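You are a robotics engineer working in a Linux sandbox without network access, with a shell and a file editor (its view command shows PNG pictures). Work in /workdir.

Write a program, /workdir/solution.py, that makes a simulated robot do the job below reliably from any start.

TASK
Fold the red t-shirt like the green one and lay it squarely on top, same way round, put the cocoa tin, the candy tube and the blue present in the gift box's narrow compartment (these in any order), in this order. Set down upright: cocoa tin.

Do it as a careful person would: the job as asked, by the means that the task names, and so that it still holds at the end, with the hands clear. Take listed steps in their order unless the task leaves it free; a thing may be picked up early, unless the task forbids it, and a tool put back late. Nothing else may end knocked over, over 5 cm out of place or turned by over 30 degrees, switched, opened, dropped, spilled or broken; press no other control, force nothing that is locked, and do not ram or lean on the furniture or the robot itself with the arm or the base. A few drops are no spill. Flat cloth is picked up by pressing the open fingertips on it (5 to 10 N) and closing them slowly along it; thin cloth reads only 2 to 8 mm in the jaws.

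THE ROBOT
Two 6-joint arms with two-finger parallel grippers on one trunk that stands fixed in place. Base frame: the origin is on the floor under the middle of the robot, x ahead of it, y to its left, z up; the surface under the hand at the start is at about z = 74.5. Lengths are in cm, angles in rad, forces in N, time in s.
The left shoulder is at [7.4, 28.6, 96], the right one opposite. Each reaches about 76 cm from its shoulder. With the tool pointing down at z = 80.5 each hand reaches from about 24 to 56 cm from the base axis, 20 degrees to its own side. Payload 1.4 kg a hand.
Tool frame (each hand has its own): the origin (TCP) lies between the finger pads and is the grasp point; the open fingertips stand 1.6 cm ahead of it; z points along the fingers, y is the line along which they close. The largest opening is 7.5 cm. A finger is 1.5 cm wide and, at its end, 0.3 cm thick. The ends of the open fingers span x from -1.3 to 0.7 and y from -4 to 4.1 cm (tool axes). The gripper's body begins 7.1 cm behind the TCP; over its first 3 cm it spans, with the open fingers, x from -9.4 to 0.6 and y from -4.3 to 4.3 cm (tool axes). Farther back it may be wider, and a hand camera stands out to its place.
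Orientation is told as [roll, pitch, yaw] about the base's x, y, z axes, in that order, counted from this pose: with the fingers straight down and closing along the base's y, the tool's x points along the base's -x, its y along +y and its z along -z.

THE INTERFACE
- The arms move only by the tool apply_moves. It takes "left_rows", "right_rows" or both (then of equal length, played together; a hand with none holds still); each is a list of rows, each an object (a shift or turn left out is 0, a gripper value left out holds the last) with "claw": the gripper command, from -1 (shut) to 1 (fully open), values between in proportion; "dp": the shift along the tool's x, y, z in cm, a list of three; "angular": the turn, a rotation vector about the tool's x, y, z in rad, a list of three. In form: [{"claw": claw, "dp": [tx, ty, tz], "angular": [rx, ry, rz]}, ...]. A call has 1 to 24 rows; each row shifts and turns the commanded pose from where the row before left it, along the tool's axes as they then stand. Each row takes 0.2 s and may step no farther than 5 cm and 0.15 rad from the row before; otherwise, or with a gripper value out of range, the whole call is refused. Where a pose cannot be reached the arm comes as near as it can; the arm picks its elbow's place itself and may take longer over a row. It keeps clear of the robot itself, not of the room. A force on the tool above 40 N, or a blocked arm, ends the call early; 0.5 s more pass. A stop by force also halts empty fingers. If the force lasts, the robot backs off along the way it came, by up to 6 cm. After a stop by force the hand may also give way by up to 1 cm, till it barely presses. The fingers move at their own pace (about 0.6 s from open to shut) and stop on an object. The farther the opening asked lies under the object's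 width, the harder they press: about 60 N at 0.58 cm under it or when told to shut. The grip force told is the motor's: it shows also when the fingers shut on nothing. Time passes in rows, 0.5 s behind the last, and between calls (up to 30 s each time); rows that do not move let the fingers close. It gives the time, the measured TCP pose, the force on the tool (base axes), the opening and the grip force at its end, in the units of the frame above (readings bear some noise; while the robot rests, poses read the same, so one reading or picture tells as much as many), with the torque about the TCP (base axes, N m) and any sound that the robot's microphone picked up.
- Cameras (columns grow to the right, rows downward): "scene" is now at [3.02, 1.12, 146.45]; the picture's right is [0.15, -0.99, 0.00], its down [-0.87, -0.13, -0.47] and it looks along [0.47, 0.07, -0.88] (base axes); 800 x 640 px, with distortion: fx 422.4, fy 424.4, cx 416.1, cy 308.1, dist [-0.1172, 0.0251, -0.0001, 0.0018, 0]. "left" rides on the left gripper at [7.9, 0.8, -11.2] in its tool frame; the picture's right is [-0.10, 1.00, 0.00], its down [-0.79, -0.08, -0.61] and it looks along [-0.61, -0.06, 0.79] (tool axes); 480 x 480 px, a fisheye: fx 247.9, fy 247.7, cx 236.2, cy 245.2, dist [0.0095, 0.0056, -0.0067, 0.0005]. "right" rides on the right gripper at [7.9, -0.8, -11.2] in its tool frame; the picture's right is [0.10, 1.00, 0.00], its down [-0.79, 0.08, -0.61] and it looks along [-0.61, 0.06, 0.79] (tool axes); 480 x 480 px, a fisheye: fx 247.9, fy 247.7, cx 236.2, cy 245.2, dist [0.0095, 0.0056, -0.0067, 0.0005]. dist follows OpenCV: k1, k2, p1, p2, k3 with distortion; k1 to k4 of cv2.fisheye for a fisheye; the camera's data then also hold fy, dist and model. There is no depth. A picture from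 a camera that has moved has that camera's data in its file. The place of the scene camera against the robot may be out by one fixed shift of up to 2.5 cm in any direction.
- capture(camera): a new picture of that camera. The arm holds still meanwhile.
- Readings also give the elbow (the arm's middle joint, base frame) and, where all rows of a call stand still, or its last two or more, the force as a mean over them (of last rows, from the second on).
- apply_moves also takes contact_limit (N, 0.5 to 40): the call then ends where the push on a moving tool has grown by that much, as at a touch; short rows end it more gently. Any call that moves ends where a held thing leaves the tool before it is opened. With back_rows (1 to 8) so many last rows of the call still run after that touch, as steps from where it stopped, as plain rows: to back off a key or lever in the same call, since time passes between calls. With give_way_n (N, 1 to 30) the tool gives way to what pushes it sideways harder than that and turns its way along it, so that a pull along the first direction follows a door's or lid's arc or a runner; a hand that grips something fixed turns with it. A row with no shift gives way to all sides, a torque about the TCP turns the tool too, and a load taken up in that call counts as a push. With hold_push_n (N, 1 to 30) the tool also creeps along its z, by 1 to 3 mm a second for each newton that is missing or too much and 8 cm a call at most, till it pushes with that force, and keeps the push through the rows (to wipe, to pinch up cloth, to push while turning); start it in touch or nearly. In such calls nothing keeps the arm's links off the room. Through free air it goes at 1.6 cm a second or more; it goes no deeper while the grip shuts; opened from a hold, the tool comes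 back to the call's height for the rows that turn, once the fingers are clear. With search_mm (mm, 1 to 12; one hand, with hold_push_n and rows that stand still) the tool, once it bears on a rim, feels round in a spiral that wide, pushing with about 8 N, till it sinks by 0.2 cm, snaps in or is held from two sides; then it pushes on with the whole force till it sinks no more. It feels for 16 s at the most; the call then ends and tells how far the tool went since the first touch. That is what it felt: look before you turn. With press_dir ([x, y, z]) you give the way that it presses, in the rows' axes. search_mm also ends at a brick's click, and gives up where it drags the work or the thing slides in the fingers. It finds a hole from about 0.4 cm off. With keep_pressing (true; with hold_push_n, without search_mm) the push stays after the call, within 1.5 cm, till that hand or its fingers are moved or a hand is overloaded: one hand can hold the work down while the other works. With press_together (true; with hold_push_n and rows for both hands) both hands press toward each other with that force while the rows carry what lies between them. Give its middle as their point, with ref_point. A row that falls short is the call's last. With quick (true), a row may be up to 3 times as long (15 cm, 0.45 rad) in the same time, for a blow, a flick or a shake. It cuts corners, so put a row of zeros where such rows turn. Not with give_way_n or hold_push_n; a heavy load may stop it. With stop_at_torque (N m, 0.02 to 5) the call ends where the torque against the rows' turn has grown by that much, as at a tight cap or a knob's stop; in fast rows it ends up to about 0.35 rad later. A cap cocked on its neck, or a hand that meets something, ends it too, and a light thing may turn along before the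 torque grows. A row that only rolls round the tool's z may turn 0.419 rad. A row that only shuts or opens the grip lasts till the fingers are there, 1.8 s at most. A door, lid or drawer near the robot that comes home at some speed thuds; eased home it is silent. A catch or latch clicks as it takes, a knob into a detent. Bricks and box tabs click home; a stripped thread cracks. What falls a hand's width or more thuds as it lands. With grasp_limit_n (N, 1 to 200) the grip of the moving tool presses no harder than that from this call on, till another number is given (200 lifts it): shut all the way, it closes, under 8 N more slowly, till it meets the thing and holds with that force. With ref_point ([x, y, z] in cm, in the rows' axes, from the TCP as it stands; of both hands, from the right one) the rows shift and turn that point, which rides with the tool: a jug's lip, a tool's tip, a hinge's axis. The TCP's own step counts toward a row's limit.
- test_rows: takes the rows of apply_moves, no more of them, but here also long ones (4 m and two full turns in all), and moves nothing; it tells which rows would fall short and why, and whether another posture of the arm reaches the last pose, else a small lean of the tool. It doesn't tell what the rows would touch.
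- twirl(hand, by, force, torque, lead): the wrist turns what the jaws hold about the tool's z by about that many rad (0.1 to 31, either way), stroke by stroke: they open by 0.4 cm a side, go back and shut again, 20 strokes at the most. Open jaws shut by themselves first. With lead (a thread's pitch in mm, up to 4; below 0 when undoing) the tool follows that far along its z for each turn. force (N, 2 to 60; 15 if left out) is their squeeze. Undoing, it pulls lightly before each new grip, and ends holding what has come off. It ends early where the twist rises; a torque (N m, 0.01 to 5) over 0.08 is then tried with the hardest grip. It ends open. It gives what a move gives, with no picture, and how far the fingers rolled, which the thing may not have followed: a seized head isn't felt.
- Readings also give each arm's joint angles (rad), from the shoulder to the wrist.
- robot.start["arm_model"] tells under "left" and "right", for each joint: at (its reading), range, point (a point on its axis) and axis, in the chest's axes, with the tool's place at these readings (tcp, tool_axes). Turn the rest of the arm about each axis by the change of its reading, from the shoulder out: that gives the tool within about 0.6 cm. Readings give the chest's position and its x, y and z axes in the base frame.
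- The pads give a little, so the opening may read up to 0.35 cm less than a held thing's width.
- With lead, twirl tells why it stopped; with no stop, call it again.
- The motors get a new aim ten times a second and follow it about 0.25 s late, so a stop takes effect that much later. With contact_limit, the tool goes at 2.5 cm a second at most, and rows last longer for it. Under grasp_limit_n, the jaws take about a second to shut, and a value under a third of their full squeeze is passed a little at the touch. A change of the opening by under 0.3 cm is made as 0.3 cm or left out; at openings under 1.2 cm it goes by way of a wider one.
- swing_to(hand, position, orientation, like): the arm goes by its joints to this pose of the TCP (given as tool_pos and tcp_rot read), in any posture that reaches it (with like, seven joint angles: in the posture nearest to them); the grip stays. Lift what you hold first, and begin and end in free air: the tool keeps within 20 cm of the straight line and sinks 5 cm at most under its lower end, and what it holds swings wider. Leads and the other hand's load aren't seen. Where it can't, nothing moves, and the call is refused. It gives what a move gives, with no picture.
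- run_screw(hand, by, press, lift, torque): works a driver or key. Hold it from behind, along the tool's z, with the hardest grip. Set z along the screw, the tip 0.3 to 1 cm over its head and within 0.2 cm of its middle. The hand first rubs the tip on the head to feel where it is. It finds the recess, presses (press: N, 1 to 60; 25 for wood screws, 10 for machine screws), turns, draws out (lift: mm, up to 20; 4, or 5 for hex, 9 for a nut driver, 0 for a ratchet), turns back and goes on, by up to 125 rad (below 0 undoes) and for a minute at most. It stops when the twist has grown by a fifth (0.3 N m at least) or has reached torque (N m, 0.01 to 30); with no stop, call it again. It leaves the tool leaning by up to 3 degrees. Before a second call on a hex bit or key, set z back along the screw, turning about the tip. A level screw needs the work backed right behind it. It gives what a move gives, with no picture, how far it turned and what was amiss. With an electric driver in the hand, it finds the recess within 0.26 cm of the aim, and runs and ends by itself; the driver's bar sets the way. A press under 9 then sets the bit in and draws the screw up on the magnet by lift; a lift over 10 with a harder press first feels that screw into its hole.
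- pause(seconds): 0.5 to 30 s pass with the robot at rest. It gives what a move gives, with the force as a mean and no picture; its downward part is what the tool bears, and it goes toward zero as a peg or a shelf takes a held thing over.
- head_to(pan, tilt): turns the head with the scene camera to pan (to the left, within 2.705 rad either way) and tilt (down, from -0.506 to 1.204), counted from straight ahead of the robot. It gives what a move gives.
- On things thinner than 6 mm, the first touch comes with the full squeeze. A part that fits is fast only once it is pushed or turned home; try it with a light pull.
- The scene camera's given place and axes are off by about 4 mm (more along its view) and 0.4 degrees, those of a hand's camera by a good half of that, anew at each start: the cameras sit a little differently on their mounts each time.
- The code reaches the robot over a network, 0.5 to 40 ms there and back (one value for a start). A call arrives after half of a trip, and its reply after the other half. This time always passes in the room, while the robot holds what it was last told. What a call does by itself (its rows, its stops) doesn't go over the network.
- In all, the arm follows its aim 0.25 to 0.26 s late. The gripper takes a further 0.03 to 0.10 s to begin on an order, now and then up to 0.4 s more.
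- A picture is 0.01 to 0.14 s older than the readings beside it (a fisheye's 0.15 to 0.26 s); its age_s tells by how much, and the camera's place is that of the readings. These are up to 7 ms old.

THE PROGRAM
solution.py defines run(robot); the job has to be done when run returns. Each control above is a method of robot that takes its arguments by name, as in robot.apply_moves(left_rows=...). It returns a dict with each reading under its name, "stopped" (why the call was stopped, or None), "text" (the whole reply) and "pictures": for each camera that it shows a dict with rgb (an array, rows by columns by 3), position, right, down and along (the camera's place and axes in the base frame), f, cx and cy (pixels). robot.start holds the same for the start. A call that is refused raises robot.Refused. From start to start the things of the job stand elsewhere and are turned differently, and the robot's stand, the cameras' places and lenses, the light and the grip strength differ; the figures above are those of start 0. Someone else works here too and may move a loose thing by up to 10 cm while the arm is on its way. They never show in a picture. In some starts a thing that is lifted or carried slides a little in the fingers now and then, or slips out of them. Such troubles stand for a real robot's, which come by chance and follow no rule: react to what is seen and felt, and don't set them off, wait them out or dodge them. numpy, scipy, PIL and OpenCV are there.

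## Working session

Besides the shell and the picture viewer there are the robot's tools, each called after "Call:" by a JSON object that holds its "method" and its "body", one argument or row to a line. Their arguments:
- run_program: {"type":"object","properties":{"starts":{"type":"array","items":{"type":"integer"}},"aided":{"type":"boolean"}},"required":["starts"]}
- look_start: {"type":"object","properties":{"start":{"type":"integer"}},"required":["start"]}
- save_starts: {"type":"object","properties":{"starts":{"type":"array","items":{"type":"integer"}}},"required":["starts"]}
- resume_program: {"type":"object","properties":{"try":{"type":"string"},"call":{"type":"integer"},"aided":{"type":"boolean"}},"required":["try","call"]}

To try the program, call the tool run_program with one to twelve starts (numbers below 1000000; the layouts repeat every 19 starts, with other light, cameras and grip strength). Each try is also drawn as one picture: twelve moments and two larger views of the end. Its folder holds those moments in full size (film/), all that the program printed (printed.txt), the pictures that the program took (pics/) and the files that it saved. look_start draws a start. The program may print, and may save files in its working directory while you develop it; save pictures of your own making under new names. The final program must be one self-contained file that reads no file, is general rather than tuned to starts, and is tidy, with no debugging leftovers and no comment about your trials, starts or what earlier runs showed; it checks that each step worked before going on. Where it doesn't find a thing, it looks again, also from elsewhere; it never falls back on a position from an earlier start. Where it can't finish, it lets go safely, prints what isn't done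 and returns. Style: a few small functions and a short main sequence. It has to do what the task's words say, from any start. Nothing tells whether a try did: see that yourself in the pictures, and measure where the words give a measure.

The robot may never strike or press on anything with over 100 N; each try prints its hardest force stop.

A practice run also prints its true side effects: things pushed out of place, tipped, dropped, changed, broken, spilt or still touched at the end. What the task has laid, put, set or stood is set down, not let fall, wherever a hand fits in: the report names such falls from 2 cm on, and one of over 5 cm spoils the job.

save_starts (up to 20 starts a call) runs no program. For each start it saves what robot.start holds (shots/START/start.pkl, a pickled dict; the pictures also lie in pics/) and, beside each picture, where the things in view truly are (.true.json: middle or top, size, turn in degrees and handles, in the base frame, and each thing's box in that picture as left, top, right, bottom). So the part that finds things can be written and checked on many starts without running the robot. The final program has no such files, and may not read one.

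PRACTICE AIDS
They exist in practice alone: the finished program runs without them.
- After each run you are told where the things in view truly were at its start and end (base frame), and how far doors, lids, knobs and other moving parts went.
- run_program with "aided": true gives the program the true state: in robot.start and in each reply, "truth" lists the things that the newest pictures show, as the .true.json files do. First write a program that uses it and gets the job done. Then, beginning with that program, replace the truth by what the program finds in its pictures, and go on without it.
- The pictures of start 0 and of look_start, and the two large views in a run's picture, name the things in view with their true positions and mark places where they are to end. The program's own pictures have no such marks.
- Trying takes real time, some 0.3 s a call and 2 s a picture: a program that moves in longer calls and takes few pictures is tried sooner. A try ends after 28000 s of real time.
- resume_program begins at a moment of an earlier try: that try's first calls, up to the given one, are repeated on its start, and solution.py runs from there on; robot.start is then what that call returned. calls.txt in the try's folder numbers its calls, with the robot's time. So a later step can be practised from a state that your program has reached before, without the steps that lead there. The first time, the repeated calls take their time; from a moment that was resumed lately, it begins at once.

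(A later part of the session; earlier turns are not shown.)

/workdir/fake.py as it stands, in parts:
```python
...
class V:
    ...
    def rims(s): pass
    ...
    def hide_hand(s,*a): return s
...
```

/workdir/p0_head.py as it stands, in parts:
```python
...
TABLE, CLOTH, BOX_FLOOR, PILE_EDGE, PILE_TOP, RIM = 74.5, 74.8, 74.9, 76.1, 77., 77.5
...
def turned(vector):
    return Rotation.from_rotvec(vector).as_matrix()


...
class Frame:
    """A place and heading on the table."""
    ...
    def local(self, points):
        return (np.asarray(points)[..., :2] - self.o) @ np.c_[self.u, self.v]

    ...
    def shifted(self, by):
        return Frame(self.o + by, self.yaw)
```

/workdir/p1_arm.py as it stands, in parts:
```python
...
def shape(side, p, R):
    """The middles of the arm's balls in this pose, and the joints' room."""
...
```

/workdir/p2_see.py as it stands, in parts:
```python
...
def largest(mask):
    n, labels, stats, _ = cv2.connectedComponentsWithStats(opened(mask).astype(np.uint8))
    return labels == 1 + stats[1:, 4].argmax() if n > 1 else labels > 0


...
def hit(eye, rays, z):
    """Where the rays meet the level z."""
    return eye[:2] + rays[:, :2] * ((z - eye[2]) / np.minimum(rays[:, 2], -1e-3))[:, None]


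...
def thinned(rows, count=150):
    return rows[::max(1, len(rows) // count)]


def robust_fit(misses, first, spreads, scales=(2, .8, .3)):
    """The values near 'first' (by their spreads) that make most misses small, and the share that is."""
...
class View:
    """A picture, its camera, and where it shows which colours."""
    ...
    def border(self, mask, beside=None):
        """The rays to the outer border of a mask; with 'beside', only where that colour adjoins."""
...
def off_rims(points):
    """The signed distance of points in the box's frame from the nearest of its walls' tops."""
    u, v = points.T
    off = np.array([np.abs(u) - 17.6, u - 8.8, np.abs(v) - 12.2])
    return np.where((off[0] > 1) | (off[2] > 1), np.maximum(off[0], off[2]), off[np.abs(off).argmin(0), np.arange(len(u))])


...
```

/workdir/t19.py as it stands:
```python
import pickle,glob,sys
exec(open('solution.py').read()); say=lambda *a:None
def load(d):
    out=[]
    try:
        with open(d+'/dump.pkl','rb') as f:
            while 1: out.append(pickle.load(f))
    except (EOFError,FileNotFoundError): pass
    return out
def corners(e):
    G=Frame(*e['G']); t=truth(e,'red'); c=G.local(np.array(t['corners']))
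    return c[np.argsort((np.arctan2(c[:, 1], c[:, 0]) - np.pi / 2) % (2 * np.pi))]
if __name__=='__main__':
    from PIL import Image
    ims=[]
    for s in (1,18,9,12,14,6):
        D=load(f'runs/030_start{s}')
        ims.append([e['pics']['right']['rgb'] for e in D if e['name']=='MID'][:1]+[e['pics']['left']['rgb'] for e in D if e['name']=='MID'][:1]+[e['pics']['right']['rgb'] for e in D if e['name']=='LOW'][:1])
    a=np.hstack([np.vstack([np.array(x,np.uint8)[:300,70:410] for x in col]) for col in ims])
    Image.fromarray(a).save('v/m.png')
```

```bash
cd /workdir && cat runs/030_start1/log.txt | cut -c1-260; ls runs/030_start1
```

```text
true (25.5 37.9 -6°) (46.2 -17.4 -2°) (41.3 -17.3 -2°)
place (41.2 -16.6 -1°) 1.0
box [ 4.604e+01 -1.650e+01 -2.000e-02] 0.66
place (25.2 39.5 -5°) 0.97
survey -42.0 [ 0.  0. -1.]
place (24.7 39.0 -5°) 1.0
place (40.7 -16.4 -1°) 1.0
box [ 4.551e+01 -1.632e+01 -2.000e-02] 0.68
fix left [-0.9  2.5  0.1] [ 1. -2.  4.] 1.0 375
fix right [-0.4 -0.5 -0. ] [-0.  1. -0.] 1.0 275
down    t=21 l [27.1 51.1 74.7] d[-0.6 -0.8 -1.4] a[84.  1. -3.] F[0. 1. 8.] w 3.26 | r [24.1 25.6 75.4] d[-0.8 -3.8 -6. ] a[85. 25. -1.] F[-2. -4. 11.] w 3.18
   off [array([-0.1, -0. ]), array([0.3, 0.9])]
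shut    t=23 l [27.7 50.9 74.6] d[ 0.1 -0.7 -1.4] a[84.  1. -3.] F[-5. -0.  9.] w 0.26 | r [24.9 25.6 75.4] d[-0.2 -3.9 -6. ] a[85. 26. -0.] F[-2. -3. 11.] w 0.18
   off [array([-1. , -0.2]), array([-0.6,  1.1])]
   widths [0.26, 0.18]
aim (7.7 25.0 0°)
fix left [ 0.6 -0.  -0.1] [-2. -5. -6.] 0.84 365
fix right [-3.2 -2.2 -0.6] [ 0.  2. -8.] 0.88 204
upper (9.5 20.7 9°)
there   t=37 l [44.3 39.3 76.4] d[ 0.1  0.  -0.7] a[99. -1. 14.] F[-5. -2.  0.] w 0.26 | r [48.4 14.2 76.2] d[ 0.2 -0.2 -0.3] a[ 98.  26. -23.] F[-0.  0.  1.] w 0.18
wiped   t=41 l [47.9 40.2 75.5] d[ 0.  -0.3 -0.8] a[99. -1. 14.] F[-6. -2.  1.] w 2.00 | r [52.3 15.  76.7] d[-0.3 -0.5 -1.4] a[ 98.  27. -25.] F[-5. -5.  1.] w 1.96
place (10.0 25.8 6°) 0.97
place (10.0 26.0 5°) 1.0
place (40.7 -16.4 -1°) 1.0
box [ 4.551e+01 -1.625e+01 -2.000e-02] 0.67
TRUE  corners [[35.5, 23.6], [25.4, 18.9], [21.4, -17.9], [35.3, -26.1]] own [[40.2, -17.6], [38.4, 11.5], [35.5, 23.6], [35.3, -26.1]] neck [43.6 -1.5] top 77.5
fix left [-0.4  0.6 -0.5] [-3. -2.  3.] 1.0 213
down    t=55 l [43.2  4.7 74.7] d[-1.   0.6 -3.1] a[-24.   1.   2.] F[-4.  2. 10.] w 3.18
   off [array([ 0.2, -0.1])]
shut    t=57 l [43.6  5.6 74.7] d[-0.8  1.1 -3.1] a[-24.   1.   3.] F[-0. -0. 10.] w 0.18
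   off [array([-0.1, -0.7])]
   widths [0.18]
drag 9.0
there   t=67 l [41.2 27.1 76.9] d[-0.4 -0.6 -0.4] a[ 20.   1. -38.] F[1. 1. 1.] w 0.18
expect (10.8 17.0 5°)
place (10.0 18.2 6°) 1.0
place (10.2 18.1 7°) 1.0
place (40.8 -16.4 -1°) 1.0
box [ 4.549e+01 -1.633e+01 -3.000e-02] 0.69
TRUE  corners [[35.4, 23.7], [25.3, 19.0], [21.9, -7.1], [45.2, -7.1]] own [[40.4, -6.6], [38.0, 11.3], [35.4, 23.7], [34.8, 7.6]] neck [43.7 -1.6] top 79.6
near 21.3 edge v -7.3..-7.1
fix left [-0.3  0.7  0.2] [-4. -2.  3.] 1.0 233
fix left [-0.3  0.9  0.1] [-2. -2.  4.] 1.0 295
down    t=88 l [49.3 14.7 75.3] d[-1.   0.3 -4. ] a[7. 1. 5.] F[ 1. -2. 12.] w 5.18
   off [array([0.1, 0.1])]
shut    t=91 l [49.1 16.2 75.3] d[-1.1  1.2 -4. ] a[6. 1. 5.] F[ 3. -3. 15.] w 0.63
   off [array([ 0.2, -1. ])]
   widths [0.59]
fix right [-0.6  0.5 -0.3] [ 0. -1.  0.] 1.0 392
fix right [ 0.6 -2.2  0. ] [-2.  1.  1.] 1.0 185
down    t=107 r [33.8 16.1 75.7] d[-2.2 -2.9 -4.3] a[15. 22. 13.] F[ 1. -0. 11.] w 5.18
   off [array([0.1, 0.1])]
shut    t=110 r [33.6 17.4 75.6] d[-2.2 -1.8 -4.3] a[15. 21. 13.] F[-1. -6. 10.] w 0.59
   off [array([ 0.2, -1.1])]
   widths [0.59]
HANG    t=121 l [ 46.3 -14.2 109.4] d[ 0.7 -0.5  0.2] a[  3.   5. -64.] F[-5.  4. -3.] w 0.52 | r [ 32.6 -13.7 110.3] d[-0.4 -0.6 -0.1] a[ 9. 25.  8.] F[2. 2. 2.] w 0.55
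TRUE HANG corners [[-10.6, 5.9], [-10.5, 2.0], [10.8, 2.6], [10.8, 2.6]] own [[5.5, 2.5], [4.8, 5.0], [0.8, 0.1], [1.0, 3.6]] neck [9.1 2.2] top 112.1
MID     t=127 l [ 46.6 -24.7  96.2] d[ 0.2 -0.5 -0.6] a[  2.   8. -64.] F[-0.  2.  0.] w 0.52 | r [ 31.8 -26.7  96.1] d[ 0.2 -0.1  0.1] a[ 9. 22.  5.] F[1. 0. 2.] w 0.55
TRUE MID corners [[11.2, -6.4], [-11.3, -7.3], [-11.1, -10.1], [9.3, -10.9]] own [[6.3, -7.9], [6.0, -4.9], [3.1, -1.0], [2.3, -7.2]] neck [ 9.7 -7.6] top 98.5
LOW     t=130 l [ 46.6 -24.6  93.3] d[ 0.1 -0.1 -1.7] a[  2.   7. -62.] F[1. 1. 2.] w 0.52 | r [ 32.  -26.3  92.6] d[ 0.1 -0.1 -0.3] a[10. 23.  2.] F[ 1. -2.  2.] w 0.55
TRUE LOW corners [[-9.9, -6.3], [-10.9, -9.9], [10.0, -12.5], [10.6, -7.1]] own [[6.4, -7.9], [5.1, -6.4], [3.1, -1.0], [2.4, -8.5]] neck [ 9.3 -7.4] top 95.6
LAID    t=138 l [ 47.3 -11.   80. ] d[-0.3  0.5 -1.8] a[ -5.   2. -46.] F[-1. -0.  0.] w 0.52 | r [ 32.6 -11.5  80.3] d[-0.3  0.2 -0.4] a[ 18.  25. -21.] F[-1. -3.  1.] w 0.55
TRUE LAID corners [[9.2, 7.0], [-10.7, 5.6], [-8.3, -9.4], [10.0, -10.3]] own [[6.7, 5.3], [5.3, -5.1], [3.0, -0.9], [2.5, -5.5]] neck [9.8 0.4] top 82.5
tilt -0.7
HANG    t=148 l [ 47.1 -15.1 106.4] d[-0.1  0.4  2.6] a[  7.   1. -63.] F[ 2. -1. -0.] w 0.52 | r [ 32.2 -14.5 110.9] d[0.  0.2 0. ] a[10. 26.  9.] F[-0. -1. -3.] w 0.55
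TRUE HANG corners [[-10.6, 5.6], [-12.7, 0.3], [10.3, 1.7], [10.3, 1.7]] own [[6.2, 1.1], [3.4, 2.9], [-4.6, 1.5], [-1.4, 4.5]] neck [8.  0.2] top 112.3
MID     t=154 l [ 46.6 -24.7  95.4] d[ 0.2 -0.6 -0.5] a[  2.   8. -63.] F[-2.  3.  0.] w 0.52 | r [ 31.9 -26.9  96.9] d[ 0.1  0.1 -0. ] a[ 8. 22.  4.] F[1. 2. 2.] w 0.55
TRUE MID corners [[10.6, -7.0], [-11.2, -7.6], [-10.9, -10.4], [8.1, -10.3]] own [[6.6, -8.0], [5.1, -4.7], [2.2, -1.0], [1.7, -6.3]] neck [ 9.3 -8.2] top 98.4
LOW     t=157 l [ 46.7 -24.6  92.2] d[ 0.1 -0.2 -1.2] a[  3.   7. -61.] F[-4.  4.  0.] w 0.52 | r [ 32.  -26.5  93. ] d[ 0.   0.1 -0.1] a[10. 22.  2.] F[2. 0. 2.] w 0.55
TRUE LOW corners [[1.2, -0.6], [-11.0, -7.5], [-8.1, -12.7], [10.7, -7.2]] own [[6.7, -8.0], [4.8, -6.0], [2.3, -1.1], [1.5, -7.6]] neck [ 9.2 -8. ] top 94.7
LAID    t=165 l [ 47.2 -11.4  79.9] d[-0.2  0.5 -1.6] a[ -6.   2. -46.] F[ 1. -1.  1.] w 0.48 | r [ 32.3 -11.2  80.4] d[ 0.  -0.2 -0.3] a[ 17.  25. -19.] F[-2. -3.  1.] w 0.55
TRUE LAID corners [[-11.0, 5.9], [-8.7, -11.0], [7.9, -11.4], [9.1, 6.6]] own [[7.3, 3.9], [5.4, -4.9], [2.3, -1.0], [1.9, -5.2]] neck [ 9.5 -0.5] top 82.2
pat     t=180 r [ 33.6 -10.7  78.1] d[-0.4  0.1 -1.2] a[-1. 19. -1.] F[-2. -2.  6.] w 2.04
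pat     t=186 r [ 40.7 -10.6  78.1] d[-0.6 -0.  -1.5] a[-1. 19. -1.] F[-1. -2.  4.] w 2.04
pat     t=191 r [ 47.6 -10.7  78.2] d[-0.7  0.  -2. ] a[-1. 19. -0.] F[-3. -3.  5.] w 2.04
pat     t=196 r [ 47.4 -24.2  78. ] d[-0.8 -0.1 -1.6] a[-2. 18. -0.] F[ 0. -0.  2.] w 2.04
pat     t=201 r [ 40.6 -23.9  78.1] d[-1.  -0.3 -1.3] a[-1. 19.  0.] F[1. 0. 3.] w 2.04
pat     t=205 r [ 33.7 -23.6  78.2] d[-0.9 -0.5 -1. ] a[-1. 19.  0.] F[1. 2. 4.] w 2.04
edges [-11.4   9.4 -11.1   9.9]
box [ 4.610e+01 -1.682e+01 -2.000e-02] 0.85
TRUE END corners [[9.0, 9.8], [-11.7, 8.3], [-8.7, -10.9], [7.4, -11.5]] own [[7.4, 4.9], [5.3, -4.5], [2.3, -0.9], [1.9, -4.8]] neck [9.6 0.7] top 80.2
calls.txt
dump.pkl
film
film.png
log.txt
pics
printed.txt
solution.py
```

```bash
cd /workdir && cat > t20.py <<'EOF'
from t19 import *
from PIL import Image
ims=[]
for s in (1,18,9,12,14,6):
    D=load(f'runs/030_start{s}')
    col=[]
    for nm in ('HANG','LOW','LAID'):
        e=[e for e in D if e['name']==nm][0]
        col.append(np.array(e['pics']['right']['rgb'],np.uint8)[:340,40:480])
    ims.append(np.vstack(col))
    print(s,corners([e for e in D if e['name']=='LAID'][0]).round(1).tolist())
a=np.hstack(ims)
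Image.fromarray(a).resize((a.shape[1]*3//4,a.shape[0]*3//4)).save('v/m.png')
EOF
python3 t20.py
```

```text
1 [[-10.7, 5.6], [-8.3, -9.4], [10.0, -10.3], [9.2, 7.0]]
18 [[-9.2, 7.2], [-8.3, -9.2], [8.1, -11.0], [8.2, 7.9]]
9 [[-10.2, 4.9], [-8.2, -10.2], [10.1, -9.5], [8.7, 6.6]]
12 [[-9.8, 8.6], [-14.3, -8.3], [5.8, -10.9], [8.6, 7.3]]
14 [[-9.7, 6.6], [-12.5, -9.1], [7.5, -11.3], [9.2, 7.0]]
6 [[-8.3, 7.8], [-12.2, -10.2], [9.5, -9.7], [10.2, 7.7]]
```

View /workdir/v/m.png

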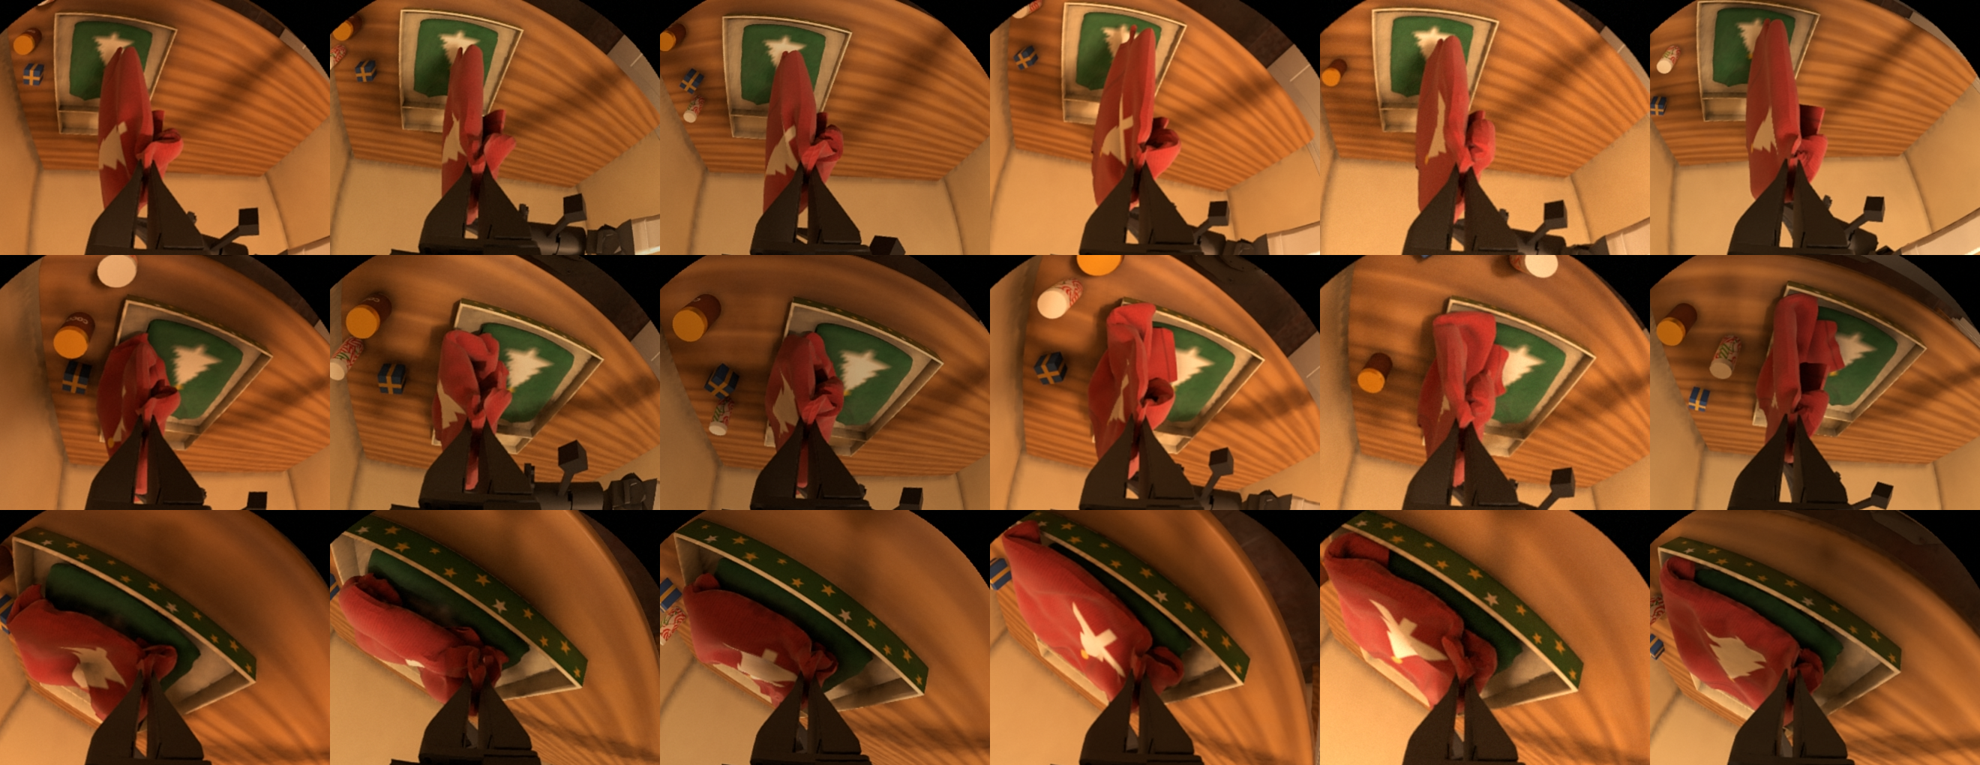

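```bash
cd /workdir && cat > t21.py <<'EOF'
from t19 import *
class A: pass
rows=[]
for s in (0,1,2,3,5,6,7,9,10,11,12,14,18):
    D=load(f'runs/030_start{s}')
    if len(D)<8: continue
    for k in (0,4):
        E=D[k:k+4]; F=E[0]['facts']; pile=Frame(*F['pile']); G=Frame(*E[0]['G'])
        c=corners(E[3]); row=[s,k//4,F['tilt'],c[1,0],c[2,0],c[0,0],c[3,0]]
        for e in E[:3]:
            arm=A(); arm.at,arm.axes,arm.p,arm.width,_=e['arms'][1]; arm.side='right'
            view=View(e['pics']['right']).hide_hand(arm)
            box=pile.shifted(4.9*pile.u)
            # fix by green outline + rims
            green=largest(view.green)
            rays=view.rims()
            pts=hit(view.eye,rays,RIM)
            sel=np.abs(off_rims(box.local(pts+F['errors'][1][:2])))<4
            rays=thinned(rays[sel],200)
            def misses(x):
                t=turned(x[3:]); return off_rims(box.local(hit(arm.at+x[:3]+t@(view.eye-arm.at),rays@t.T,RIM)))
            x,share=robust_fit(misses,np.r_[F['errors'][1],0,0,0],[.7,.7,.5,.06,.06,.06])
            t=turned(x[3:]); eye=arm.at+x[:3]+t@(view.eye-arm.at)
            red=view.border(largest(view.red))
            z=arm.at[2]-29 if e['name']=='HANG' else PILE_TOP+1
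            u0=pile.local(hit(view.eye+F['errors'][1],red,z))[:,0]
            u=pile.local(hit(eye,red@t.T,z))[:,0]
            row+=[np.sort(u0)[5],np.sort(u)[5],share]
        rows.append(row)
        print(' '.join('%6.1f'%x for x in row))
rows=np.array(rows); np.save('/tmp/rows.npy',rows)
y=rows[:,3]; y2=(rows[:,3]+rows[:,4])/2
for j in (7,8,10,11,13,14):
    for yy in (y,y2):
        p=np.polyfit(rows[:,j],yy,1); print(j,p.round(2),'res',np.std(yy-np.polyval(p,rows[:,j])).round(2),'of',yy.std().round(2),end=' | ')
    print()
EOF
python3 t21.py
```

```text
   1.0    0.0    0.0   -8.3   10.0  -10.7    9.2   -7.0   -7.5    0.8   -9.2   -9.0    0.8   -9.2   -9.0    0.9
   1.0    1.0   -0.7   -8.7    7.9  -11.0    9.1  -10.3  -10.7    0.8  -10.5  -10.3    0.8  -10.5  -10.3    0.8
   2.0    0.0    0.0  -11.3    7.5  -10.5    8.5   -8.6   -8.1    0.8  -11.8  -11.3    0.6  -12.1  -11.6    0.8
   2.0    1.0    0.4   -9.4    8.4  -10.4    8.6   -9.1   -8.5    0.9  -10.5   -9.9    0.7  -11.0  -10.4    0.7
   5.0    0.0    0.0  -11.3    7.1   -9.6    9.9   -7.3   -8.0    0.8  -11.1  -10.9    0.7  -11.4  -11.2    0.8
   5.0    1.0    0.5  -10.7    8.3   -9.3   10.1   -9.4   -9.8    0.8  -10.6  -10.4    0.7  -11.1  -10.9    0.7
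   6.0    0.0    0.0  -12.2    9.5   -8.3   10.2  -11.4  -10.9    0.8  -13.4  -12.7    0.7  -13.4  -12.6    0.7
   6.0    1.0    0.2  -11.2   10.5   -9.2   10.4  -10.3   -9.6    0.8  -12.4  -11.6    0.8  -12.7  -12.0    0.7
   9.0    0.0    0.0   -8.2   10.1  -10.2    8.7   -6.1   -6.7    0.8   -9.4   -9.5    0.5   -9.8   -9.7    0.7
   9.0    1.0   -0.7   -8.9    9.8  -10.2    8.6  -10.0  -10.5    0.8  -10.0  -10.2    0.6  -10.4  -10.3    0.5
  11.0    0.0    0.0  -11.5    7.6  -10.2    9.6   -7.2   -8.8    0.8  -10.4  -11.6    0.5  -11.1  -11.7    0.6
  11.0    1.0    0.4   -9.7    8.9  -10.1    9.7   -7.5   -9.0    0.8   -9.1  -10.3    0.5   -9.6  -10.2    0.6
  12.0    0.0    0.0  -14.3    5.8   -9.8    8.6  -10.2  -10.8    0.8  -14.1  -14.5    0.5  -13.8  -13.9    0.6
  12.0    1.0    1.4  -11.6    9.4   -9.5    8.7  -11.4  -11.8    0.8  -10.9  -11.1    0.7  -11.1  -11.1    0.6
  14.0    0.0    0.0  -12.5    7.5   -9.7    9.2   -7.2   -8.9    0.7  -11.4  -12.5    0.6  -11.9  -12.5    0.5
  14.0    1.0    0.7  -11.1    8.3   -9.6    9.2   -9.0  -10.9    0.7   -9.7  -10.8    0.6  -10.2  -10.8    0.6
  18.0    0.0    0.0   -8.3    8.1   -9.2    8.2   -6.9   -7.7    0.7   -9.3   -9.5    0.8   -9.7   -9.7    0.7
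  18.0    1.0   -0.3  -10.9    8.0   -9.0    8.2   -9.6  -10.6    0.8  -10.9  -11.1    0.7  -10.6  -10.6    0.8
7 [ 0.41 -6.94] res 1.5 of 1.64 | 7 [0.18 0.52] res 1.21 of 1.24 | 
8 [ 0.55 -5.42] res 1.44 of 1.64 | 8 [0.31 1.86] res 1.16 of 1.24 | 
10 [ 0.97 -0.02] res 0.95 of 1.64 | 10 [0.63 5.81] res 0.89 of 1.24 | 
11 [1.19 2.51] res 0.56 of 1.64 | 11 [0.83 8.07] res 0.63 of 1.24 | 
13 [1.09 1.56] res 0.9 of 1.64 | 13 [0.71 6.81] res 0.87 of 1.24 | 
14 [1.31 3.92] res 0.56 of 1.64 | 14 [0.91 8.95] res 0.65 of 1.24 | 
```

```bash
cd /workdir; python3 sum.py 026; python3 sum.py 030 LAID 0; python3 sum.py 030 LAID 1;  python3 sum.py 030
```

```text
  0 -11.3,  7.5  -8.8, -9.1  10.0,-10.8   9.3,  9.4 n 10.3, 2.1 80.8 | 20.1 -6.1..-7.6 | 0.18, 0.15 0.2 0.34 0.29 0.22 0.29 0.35 0.62 RETRY pinch RETRY pinch RETRY pinch
  1 -11.5,  8.9  -7.7, -9.7  11.3, -9.3   8.3, 11.5 n  9.9, 2.8 80.5 | 21.4 -8.6..-8.8 | 0.22, 0.22 0.18 0.59 0.48 LAPSE stopped in row 5 (right hand): the held thing left the tool; the stopped in row 5 (right hand): the held thing left the tool; RETRY   t=203 r [ 35.2 -36.   90.5] d[-0.1  0.1  0.9] a[-7. 21. -2.] F
  3 -10.9,  8.9 -12.5, -9.6   9.4, -8.7   7.4,  8.5 n  8.2,-0.8 80.4 | 22.1 -7.5..-7.2 | 0.25, 0.29 0.22 0.47 0.79
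  5 -11.4,  8.0 -12.6, -9.8   6.7,-11.9   8.4,  8.6 n  8.6,-0.3 80.1 | 21.2 -6.4..-7.0 | 0.22, 0.23 0.2 0.49 0.67
  7 -11.5,  9.8 -12.1, -9.6   6.9, -8.3   7.7,  9.5 n  7.3, 0.4 80.5 | 21.2 -8.4..-7.3 | 0.22, 0.19 0.22 0.67 0.79
  9 -11.1,  6.7 -11.9, -9.1   7.1,-10.6   8.5,  7.8 n  8.3,-0.6 81.4 | 21.5 -6.8..-6.4 | 0.23, 0.3 0.23 0.3 0.76 LAPSE [('right', "row 1 (row 1: the arm can't take that pose from this RETRY   t=195 r [ 46.8 -30.2  79.9] d[-0.6 -0.3 -1.2] a[-46.  26.   1. RETRY   t=209 r [ 36.5 -31.   83.9] d[-0.1  0.2 -0.5] a[45. 25. -1.] F
 10 -11.3,  8.9 -11.4,-10.2   6.8,-10.7   8.5,  8.9 n  8.4, 0.1 80.3 | 20.4 -7.1..-7.1 | 0.22, 0.18 0.24 0.64 0.4
 12  |  | 0.21, 0.21 LAPSE stopped in row 21 (left hand): the force on the tool passed its  RETRY   t=30 l [34.5 39.2 94.2] d[0. 0. 0.] a[89. -1.  3.] F[3. 1. 1.] LAPSE [('left ', "row 11 (row 11: the arm would meet the robot's body;
 14 -10.8,  9.3 -12.8, -8.1   6.4,-10.7   7.7,  9.4 n  8.0, 1.1 80.9 | 22.0 -8.6..-8.2 | 0.26, 0.29 0.22 0.45 0.58 LAPSE [('right', "row 1 (row 1: the arm can't take that pose from this LAPSE [('right', "row 1 (row 1: the arm can't take that pose from this RETRY   t=324 r [21.4 13.1 84.2] d[-0.   0.2 -0.5] a[89. -0. -0.] F[-2
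 16 -10.3,  9.6 -10.2,-10.6   9.8, -9.7   7.9,  9.7 n  9.0, 0.9 80.2 | 20.9 -7.5..-7.4 | 0.23, 0.23 0.2 0.53 0.56 RETRY   t=193 r [ 33.  -43.8  81.2] d[-0.4 -0.1 -0.7] a[-26.  30.   0.
 17 -10.4,  9.1 -12.4, -9.9   9.1, -8.9   7.9,  9.6 n  8.3,-0.2 80.6 | 22.1 -6.7..-7.4 | 0.23, 0.15 0.23 0.72 0.65
 18 -10.9,  5.7  -7.6,-10.6  11.3, -9.4   8.5,  9.7 n 10.5, 1.9 80.4 | 21.9 -7.9..-7.4 | 0.22, 0.25 0.22 0.83 0.4
    -11.1   8.9 -11.9  -9.7   9.1  -9.7   8.3   9.4   8.4   0.4  80.5
      0.4   1.2   1.9   0.7   1.8   1.1   0.5   0.9   1.0   1.1   0.3
  0  |  | 0.17, 0.0 0.0 0.0 RETRY pinch RETRY pinch RETRY pinch
  1 -10.7,  5.6  -8.3, -9.4  10.0,-10.3   9.2,  7.0 n  9.8, 0.4 82.5 | 21.3 -7.3..-7.1 | 0.26, 0.18 0.18 0.59 0.59
  2 -10.5,  6.7 -11.3,-10.5   7.5,-11.8   8.5,  7.7 n  9.2,-0.1 82.2 | 20.9 -6.9..-7.6 | 0.24, 0.24 0.21 0.63 0.63
  4 -11.1,  5.8 -10.3,-10.8   8.8,-11.2   9.1,  6.3 n  9.6,-1.4 81.5 | 21.3 -8.5..-7.3 | 0.22, 0.2 0.22 0.36 0.56
  5  -9.6,  4.9 -11.3, -8.7   7.1,-11.2   9.9,  6.7 n  9.5,-0.7 81.9 | 21.2 -5.6..-6.1 | 0.16, 0.22 0.2 0.5 0.47 LAPSE stopped in row 6 (right hand): the force on the tool passed its 
  6  -8.3,  7.8 -12.2,-10.2   9.5, -9.7  10.2,  7.7 n  9.6,-1.1 82.2 | 21.6 -8.7..-7.9 | 0.22, 0.22 0.22 0.81 0.64
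  8  -9.9,  8.7 -12.0,-10.5   9.2,-10.1   8.4,  6.4 n  9.0,-2.2 82.6 | 21.3 -9.9..-9.3 | 0.17, 0.23 0.2 0.82 0.66
  9 -10.2,  4.9  -8.2,-10.2  10.1, -9.5   8.7,  6.6 n  9.1, 0.3 82.0 | 20.9 -5.5..-5.9 | 0.27, 0.23 0.19 0.57 0.0 0.0 0.0 0.76 0.57 RETRY pinch RETRY pinch RETRY pinch
 11 -10.2,  6.2 -11.5,-10.1   7.6,-11.4   9.6,  6.5 n  9.4,-0.3 81.9 | 20.4 -7.1..-6.8 | 0.23, 0.19 0.23 0.74 0.47 LAPSE [('right', "row 1 (row 1: the arm can't take that pose from this
 12  -9.8,  8.6 -14.3, -8.3   5.8,-10.9   8.6,  7.3 n  8.2,-1.2 82.5 | 20.9 -8.9..-8.6 | 0.23, 0.21 0.19 0.59 0.61
 14  -9.7,  6.6 -12.5, -9.1   7.5,-11.3   9.2,  7.0 n  9.0,-1.5 81.6 | 21.3 -8.9..-8.7 | 0.22, 0.22 0.22 0.51 0.61
 18  -9.2,  7.2  -8.3, -9.2   8.1,-11.0   8.2,  7.9 n  9.4,-0.1 82.6 | 21.2 -8.4..-8.1 | 0.22, 0.22 0.22 0.43 0.68
     -9.9   6.6 -11.3 -10.1   8.1 -11.0   9.1   7.0   9.4  -0.7  82.2
      0.7   1.3   1.9   0.8   1.3   0.7   0.6   0.5   0.4   0.8   0.4
  0  |  | 0.17, 0.0 0.0 0.0 RETRY pinch RETRY pinch RETRY pinch
  1 -11.0,  5.9  -8.7,-11.0   7.9,-11.4   9.1,  6.6 n  9.5,-0.5 82.2 | 21.3 -7.3..-7.1 | 0.26, 0.18 0.18 0.59 0.59
  2 -10.4,  6.1  -9.4,-11.1   8.4,-11.3   8.6,  7.9 n  9.4, 0.8 82.2 | 20.9 -6.9..-7.6 | 0.24, 0.24 0.21 0.63 0.63
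  4 -10.9,  5.7 -10.1,-11.0   9.1,-11.1   9.2,  6.4 n 10.0,-1.1 81.3 | 21.3 -8.5..-7.3 | 0.22, 0.2 0.22 0.36 0.56
  5  -9.3,  4.3 -10.7, -9.6   8.3,-11.1  10.1,  6.8 n  9.9,-0.4 82.0 | 21.2 -5.6..-6.1 | 0.16, 0.22 0.2 0.5 0.47 LAPSE stopped in row 6 (right hand): the force on the tool passed its 
  6  -9.2,  6.7 -11.2,-11.3  10.5, -9.4  10.4,  7.7 n 10.1,-0.6 82.0 | 21.6 -8.7..-7.9 | 0.22, 0.22 0.22 0.81 0.64
  8 -10.5,  7.8 -10.1,-11.5  10.9, -9.9   7.9,  7.1 n  9.7,-1.4 82.5 | 21.3 -9.9..-9.3 | 0.17, 0.23 0.2 0.82 0.66
  9 -10.2,  4.9  -8.9, -9.9   9.8, -9.0   8.6,  6.2 n  9.2, 0.5 81.7 | 20.9 -5.5..-5.9 | 0.27, 0.23 0.19 0.57 0.0 0.0 0.0 0.76 0.57 RETRY pinch RETRY pinch RETRY pinch
 11 -10.1,  5.6  -9.7,-10.6   8.9,-11.6   9.7,  6.6 n  9.8, 0.4 82.0 | 20.4 -7.1..-6.8 | 0.23, 0.19 0.23 0.74 0.47 LAPSE [('right', "row 1 (row 1: the arm can't take that pose from this
 12  -9.5,  7.3 -11.6, -9.5   9.4,-10.4   8.7,  7.9 n  9.4,-0.1 82.5 | 20.9 -8.9..-8.6 | 0.23, 0.21 0.19 0.59 0.61
 14  -9.6,  6.1 -11.1, -9.4   8.3,-11.9   9.2,  7.2 n  9.4,-1.1 81.7 | 21.3 -8.9..-8.7 | 0.22, 0.22 0.22 0.51 0.61
 18  -9.0,  7.4 -10.9, -8.1   8.0,-11.1   8.2,  7.8 n  9.4,-0.5 82.6 | 21.2 -8.4..-8.1 | 0.22, 0.22 0.22 0.43 0.68
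    -10.1   6.1 -10.1 -10.6   8.9 -11.1   9.1   7.1   9.5  -0.5  82.0
      0.7   1.0   0.9   1.0   1.0   0.9   0.7   0.6   0.3   0.7   0.4
  0  |  | 0.17, 0.0 0.0 0.0 RETRY pinch RETRY pinch RETRY pinch
  1 -11.7,  8.3  -8.7,-10.9   7.4,-11.5   9.0,  9.8 n  9.6, 0.7 80.2 | 21.3 -7.3..-7.1 | 0.26, 0.18 0.18 0.59 0.59
  2 -11.1,  7.8  -9.9,-11.2   7.8,-12.7   8.1, 10.3 n  9.3, 1.3 80.7 | 20.9 -6.9..-7.6 | 0.24, 0.24 0.21 0.63 0.63
  4 -11.5,  7.8 -10.4,-10.9   8.4,-11.0   8.7,  8.4 n  9.4,-0.6 80.4 | 21.3 -8.5..-7.3 | 0.22, 0.2 0.22 0.36 0.56
  5 -10.4,  5.2 -11.1, -9.7   7.8,-11.4   9.8,  7.8 n  9.6,-1.0 81.0 | 21.2 -5.6..-6.1 | 0.16, 0.22 0.2 0.5 0.47 LAPSE stopped in row 6 (right hand): the force on the tool passed its 
  6 -10.3,  9.7 -11.4,-11.0   7.9,-10.6  10.4,  8.8 n  9.9, 0.1 80.0 | 21.6 -8.7..-7.9 | 0.22, 0.22 0.22 0.81 0.64
  8 -11.6,  9.2 -10.6,-11.3  10.5, -9.8   6.9, 10.3 n  9.4,-1.0 80.9 | 21.3 -9.9..-9.3 | 0.17, 0.23 0.2 0.82 0.66
  9 -11.3,  5.8  -9.0,-10.3   9.4, -9.2   8.9,  7.7 n  9.0, 0.7 80.3 | 20.9 -5.5..-5.9 | 0.27, 0.23 0.19 0.57 0.0 0.0 0.0 0.76 0.57 RETRY pinch RETRY pinch RETRY pinch
 11 -10.7,  7.0 -10.0,-10.5   8.5,-11.9   9.7,  8.0 n  9.6, 0.2 80.3 | 20.4 -7.1..-6.8 | 0.23, 0.19 0.23 0.74 0.47 LAPSE [('right', "row 1 (row 1: the arm can't take that pose from this
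 12 -10.9,  8.0 -11.8, -9.3   9.0, -9.9   8.0, 11.5 n  9.0, 1.3 81.1 | 20.9 -8.9..-8.6 | 0.23, 0.21 0.19 0.59 0.61
 14 -11.3,  7.4 -11.2, -9.3   8.2,-11.3   7.2, 10.6 n  9.1, 0.3 80.4 | 21.3 -8.9..-8.7 | 0.22, 0.22 0.22 0.51 0.61
 18  -9.5,  8.2 -11.1, -8.9   8.1,-11.3   8.5,  8.7 n  9.3,-0.4 82.7 | 21.2 -8.4..-8.1 | 0.22, 0.22 0.22 0.43 0.68
    -11.1   7.8 -10.6 -10.5   8.2 -11.3   8.7   8.8   9.4   0.2  80.4
      0.6   1.3   0.9   0.8   0.8   1.0   1.0   1.2   0.3   0.8   0.7
```

```bash
cd /workdir && diff old/026/p3_cloth.py p3_cloth.py; python3 fin.py v/f.png 6 10 79.5 $(ls -d runs/030_* | sort -t t -k3 -n)
```

```text
133c133
<     along, bite, middle = {L: 38.2, R: near + 2.1}, 2.8, (near + 44.2) / 2
---
>     along, bite, middle = {L: 38.2, R: near + 2.1}, 2.8, (near + 43.6) / 2
146c146
<             extra = -edge(along[arm]) - SIDE_FOLD
---
>             extra = -edge(along[arm]) - SIDE_FOLD + sign * tilt
160a161
>     tilt = 0.
162,169c163,179
<     rig.read(rig.robot.pause(seconds=1))
<     check_hold(L, R)
<     log(rig, 'hang'); snap(rig, 'right'); rig.read(rig.robot.pause(seconds=.5)); tell(rig, pile, 'HANG')
<     rig.travel(over(1.5, 31, 0, .5), over(-5.5, 24, 0, 1), over(-9, 19.5, 0, 1), over(-8.5, 15.5, 10, 1), step=1.5, floor=RIM, weights=(1, 1, .5))
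<     end = over(6, 3, 90)
<     rig.travel(over(-6.5, 13, 20, .5), over(-1.5, 9.5, 45), over(3.5, 6, 70), end, step=1.5, floor=RIM)
<     rig.settle({arm: p + pile(pile.local(arm.at)[0] - pile.local(p)[0], 0, 0) - pile(0, 0, 0) for arm, (p, _) in end.items()})
<     log(rig, 'laid'); snap(rig, 'left', 'right'); rig.read(rig.robot.pause(seconds=.5)); tell(rig, pile, 'LAID')
---
>     for attempt in range(2):
>         rig.read(rig.robot.pause(seconds=1))
>         check_hold(L, R)
>         facts = dict(pile=(pile.o, pile.yaw), errors=[errors[L], errors[R]], near=near, middle=middle, edge=[edge(along[L]), edge(along[R])], tilt=tilt, shift=eyes.shift)
>         dump(rig, 'HANG', facts, 'right')
>         rig.travel(over(1.5, 31, 0, .5), over(-5.5, 24, 0, 1), over(-9, 19.5, 0, 1), step=1.5, floor=RIM, weights=(1, 1, .5))
>         dump(rig, 'MID', facts, 'right', 'left')
>         rig.travel(over(-8.5, 15.5, 10, 1), step=1.5, floor=RIM, weights=(1, 1, .5))
>         dump(rig, 'LOW', facts, 'right')
>         end = over(6, 3, 90)
>         rig.travel(over(-6.5, 13, 20, .5), over(-1.5, 9.5, 45), over(3.5, 6, 70), end, step=1.5, floor=RIM)
>         rig.settle({arm: p + pile(pile.local(arm.at)[0] - pile.local(p)[0], 0, 0) - pile(0, 0, 0) for arm, (p, _) in end.items()})
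>         c = dump(rig, 'LAID', facts, 'right')
>         if attempt == 0:
>             tilt = -.4 * ((c[1, 0] + c[2, 0]) / 2 + .8)
>             say('tilt', round(tilt, 1))
>             rig.travel(over(2, 9, 60), over(-5, 16, 20), over(-7, 21), over(-3, 27), over(2.5, 33.5), step=2, floor=RIM, weights=(1, 1, .5))
```

View /workdir/v/f.png

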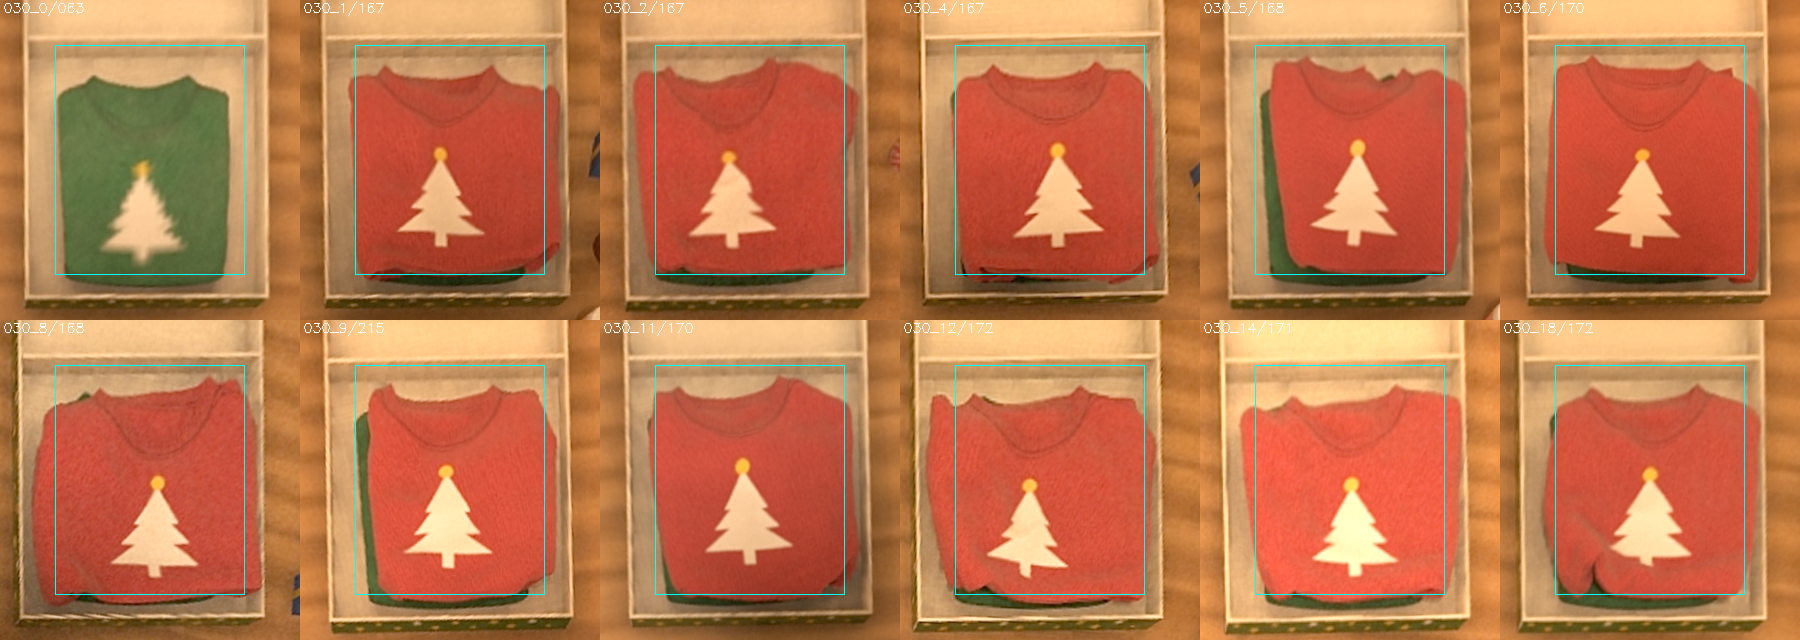

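```bash
cd /workdir && cat > t22.py <<'EOF'
from t19 import *
D=load('runs/030_start8')
e=D[7]
for t in e['truth']: print(t)
EOF
python3 t22.py; cat runs/030_start8/printed.txt | cut -c1-600; python3 - <<'EOF'
import json
for t in json.load(open('/workdir/shots/8/pics/000_scene.true.json')) if True else []:
    print(t if isinstance(t,str) else {k:v for k,v in t.items() if k!='box'})
EOF
```

```text
{'name': 'red t-shirt', 'centre': [43.5, -19.1, 78.3], 'corners': [[50.0, -9.1, 80.4], [32.2, -13.5, 77.0], [37.9, -31.9, 79.2], [57.6, -24.6, 77.1]], 'top_z': 82.5, 'own_corners': [[49.9, -11.7, 77.1], [56.0, -21.4, 77.1], [46.4, -18.5, 77.1], [43.6, -17.8, 77.1]], 'lies_open': 0.29, 'neck': [54.1, -16.8, 78.1]}
{'name': 'cocoa tin', 'centre': [47.7, -40.4, 77.5], 'size': [4.6, 4.6, 6.0], 'yaw': -120.0, 'tilt': 0, 'foot_top_z': [74.5, 80.5]}
{'name': "gift box's narrow compartment", 'top': [61.8, -12.8, 74.9], 'size': [23.8, 8.5], 'yaw': -73.0}
{'name': 'candy tube', 'centre': [25.7, -38.3, 78.2], 'size': [3.6, 3.6, 7.5], 'yaw': 20.0, 'tilt': 0, 'foot_top_z': [74.5, 82.0]}
{'name': 'blue present', 'centre': [40.2, -39.4, 76.3], 'size': [4.2, 4.2, 3.6], 'yaw': -79.0, 'tilt': 0, 'foot_top_z': [74.5, 78.1]}
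{'name': 'flat gift box', 'centre': [49.1, -16.6, 76.0], 'size': [25.0, 36.0, 3.0], 'yaw': -73.0, 'tilt': 0, 'foot_top_z': [74.5, 77.5]}
{'name': 'folded green t-shirt', 'centre': [44.4, -18.1, 75.9], 'size': [18.9, 22.9, 2.1], 'yaw': -74.0, 'tilt': 0, 'foot_top_z': [74.9, 77.0]}
Not done: the gifts
time_s
things
```

```bash
cd /workdir && grep -A3 -E "^(down|shut)" runs/030_start9/log.txt | grep -E "^(down|shut|   )" | sed -n '16,45p' | cut -c1-150; echo; grep -A3 -E "^(down|shut)" runs/030_start0/log.txt | grep -E "^(down|shut|   )" | sed -n '1,20p' | cut -c1-190; grep -E "RETRY|TROUBLE|LAPSE" -A1 runs/030_start0/log.txt | cut -c1-120 | tail -20
```

```text
down    t=109 r [35.8 15.4 75.7] d[-1.2 -2.7 -3.8] a[16. 20.  8.] F[-0. -1.  7.] w 5.21
   off [array([ 0.1, -0. ])]
shut    t=112 r [35.9 14.2 75.3] d[-1.6  0.9 -3.4] a[15. 17.  3.] F[-3. -8.  8.] w 0.00
   off [array([ 0.4, -3.8])]
   widths [0.0]
down    t=118 r [35.5 16.  75.6] d[-1.2 -1.5 -2.7] a[16. 19.  6.] F[2. 3. 5.] w 5.17
   off [array([-0.1,  0. ])]
shut    t=120 r [35.4 15.7 75.4] d[-1.3  1.2 -2.4] a[16. 17.  2.] F[-3. -8.  5.] w 0.00
   off [array([ 0. , -2.9])]
   widths [0.0]
down    t=127 r [35.5 16.6 75.8] d[-1.  -1.8 -2.8] a[15. 20.  8.] F[-1. -0.  5.] w 5.17
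   off [array([-0.1, -0. ])]
shut    t=129 r [35.4 15.7 75.4] d[-1.1  1.5 -2.4] a[15. 17.  3.] F[-3. -7.  6.] w 0.00
   off [array([ 0. , -3.5])]
   widths [0.0]
down    t=152 l [50.6 19.2 75.3] d[-0.6  0.4 -3. ] a[8. 1. 6.] F[-3. -1.  7.] w 5.24
   off [array([0.2, 0. ])]
shut    t=155 l [50.4 20.4 75.3] d[-0.7  1.6 -2.9] a[8. 1. 4.] F[ 3. -3. 12.] w 0.84
   off [array([ 0.3, -1.4])]
   widths [0.76]
down    t=171 r [36.  20.4 76. ] d[-2.  -3.  -5.8] a[17. 23. 12.] F[-2. -3. 12.] w 5.21
   off [array([0.2, 0.4])]
shut    t=174 r [35.8 22.3 76.2] d[-2.2 -2.5 -6. ] a[17. 24. 14.] F[-1. -5. 12.] w 0.57
   off [array([ 0.4, -0.3])]
   widths [0.57]

down    t=20 l [21.6 48.  74.9] d[ 0.2  0.4 -1. ] a[88. -0.  8.] F[-1. -0.  8.] w 3.19 | r [20.6 19.4 75.5] d[-0.  -1.7 -4.2] a[88. 14. 14.] F[-2. -5.  9.] w 3.23
   off [array([-0.2, -0.1]), array([-0.2,  0.2])]
shut    t=22 l [22.1 48.  74.7] d[ 1.   0.4 -0.8] a[88. -0. 10.] F[-4. -1.  6.] w 0.17 | r [21.2 19.6 75.1] d[ 0.7 -1.8 -3.8] a[88. 15. 15.] F[-3. -4.  9.] w 0.00
   off [array([-1.3, -0.1]), array([-1.1,  0.3])]
   widths [0.17, 0.0]
down    t=28 r [21.2 18.8 75.7] d[ 0.7 -1.3 -2.1] a[87. 14. 15.] F[1. 3. 7.] w 3.18
   off [array([-0.1, -0.5])]
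shut    t=30 r [22.7 18.3 75.1] d[ 0.6 -0.8 -1.6] a[87. 14. 14.] F[-3. -4.  2.] w 0.00
   off [array([-0.2, -0.9])]
   widths [0.0]
down    t=36 r [21.9 19.  75.6] d[-0.6 -1.  -2.5] a[86. 16. 13.] F[0. 0. 6.] w 3.19
   off [array([-0. , -0.2])]
shut    t=39 r [22.4 18.8 75.2] d[ 0.3 -0.9 -2. ] a[86. 15. 13.] F[-3. -6.  4.] w 0.00
   off [array([-1.1, -0.4])]
   widths [0.0]
LAPSE [('right', "row 1 (row 1: the arm would meet the robot's body; short by 1.2 cm and 0.087 rad)")]
LAPSE [('right', "row 1 (row 1: the arm would meet the robot's body; short by 1.2 cm and 0.07 rad)")]
LAPSE [('right', "row 1 (row 1: the arm would meet the robot's body; short by 1.3 cm and 0.07 rad)")]
LAPSE [('right', "row 1 (row 1: the arm would meet the robot's body; short by 1.2 cm and 0.07 rad)")]
LAPSE [('right', "row 1 (row 1: the arm would meet the robot's body; short by 1.2 cm and 0.07 rad)")]
RETRY   t=61 l [20.6 47.5 77.7] d[ 0.4  0.5 -0.3] a[87. -0.  2.] F[-2. -2.  1.] w 3.16 | r [20.1 17.5 80.6] d[-0.3  0.3 
a pose is out of reach
--
LAPSE [('right', "row 10 (row 10: the arm would meet the robot's body; short by 0.7 cm and 0.017 rad)")]
fix left [-0.4 -1.5 -0.1] [-1.  1.  1.] 1.0 336
--
LAPSE [('right', "row 1 (row 1: the arm would meet the robot's body; short by 1.2 cm and 0.07 rad)")]
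LAPSE [('right', "row 1 (row 1: the arm would meet the robot's body; short by 1.2 cm and 0.07 rad)")]
LAPSE [('right', "row 1 (row 1: the arm would meet the robot's body; short by 1.2 cm and 0.07 rad)")]
LAPSE [('right', "row 1 (row 1: the arm would meet the robot's body; short by 1.2 cm and 0.07 rad)")]
LAPSE [('right', "row 1 (row 1: the arm would meet the robot's body; short by 1.2 cm and 0.07 rad)")]
LAPSE [('right', "row 1 (row 1: the arm would meet the robot's body; short by 1.1 cm and 0.07 rad)")]
LAPSE [('right', "row 1 (row 1: the arm would meet the robot's body; short by 1.1 cm and 0.07 rad)")]
TROUBLE t=80 l [20.5 47.4 77.6] d[ 0.4  0.6 -0.2] a[87. -1.  3.] F[-2. -2.  1.] w 3.16 | r [20.3 17.6 80.1] d[-0.6  0.3 
a pose is out of reach
```

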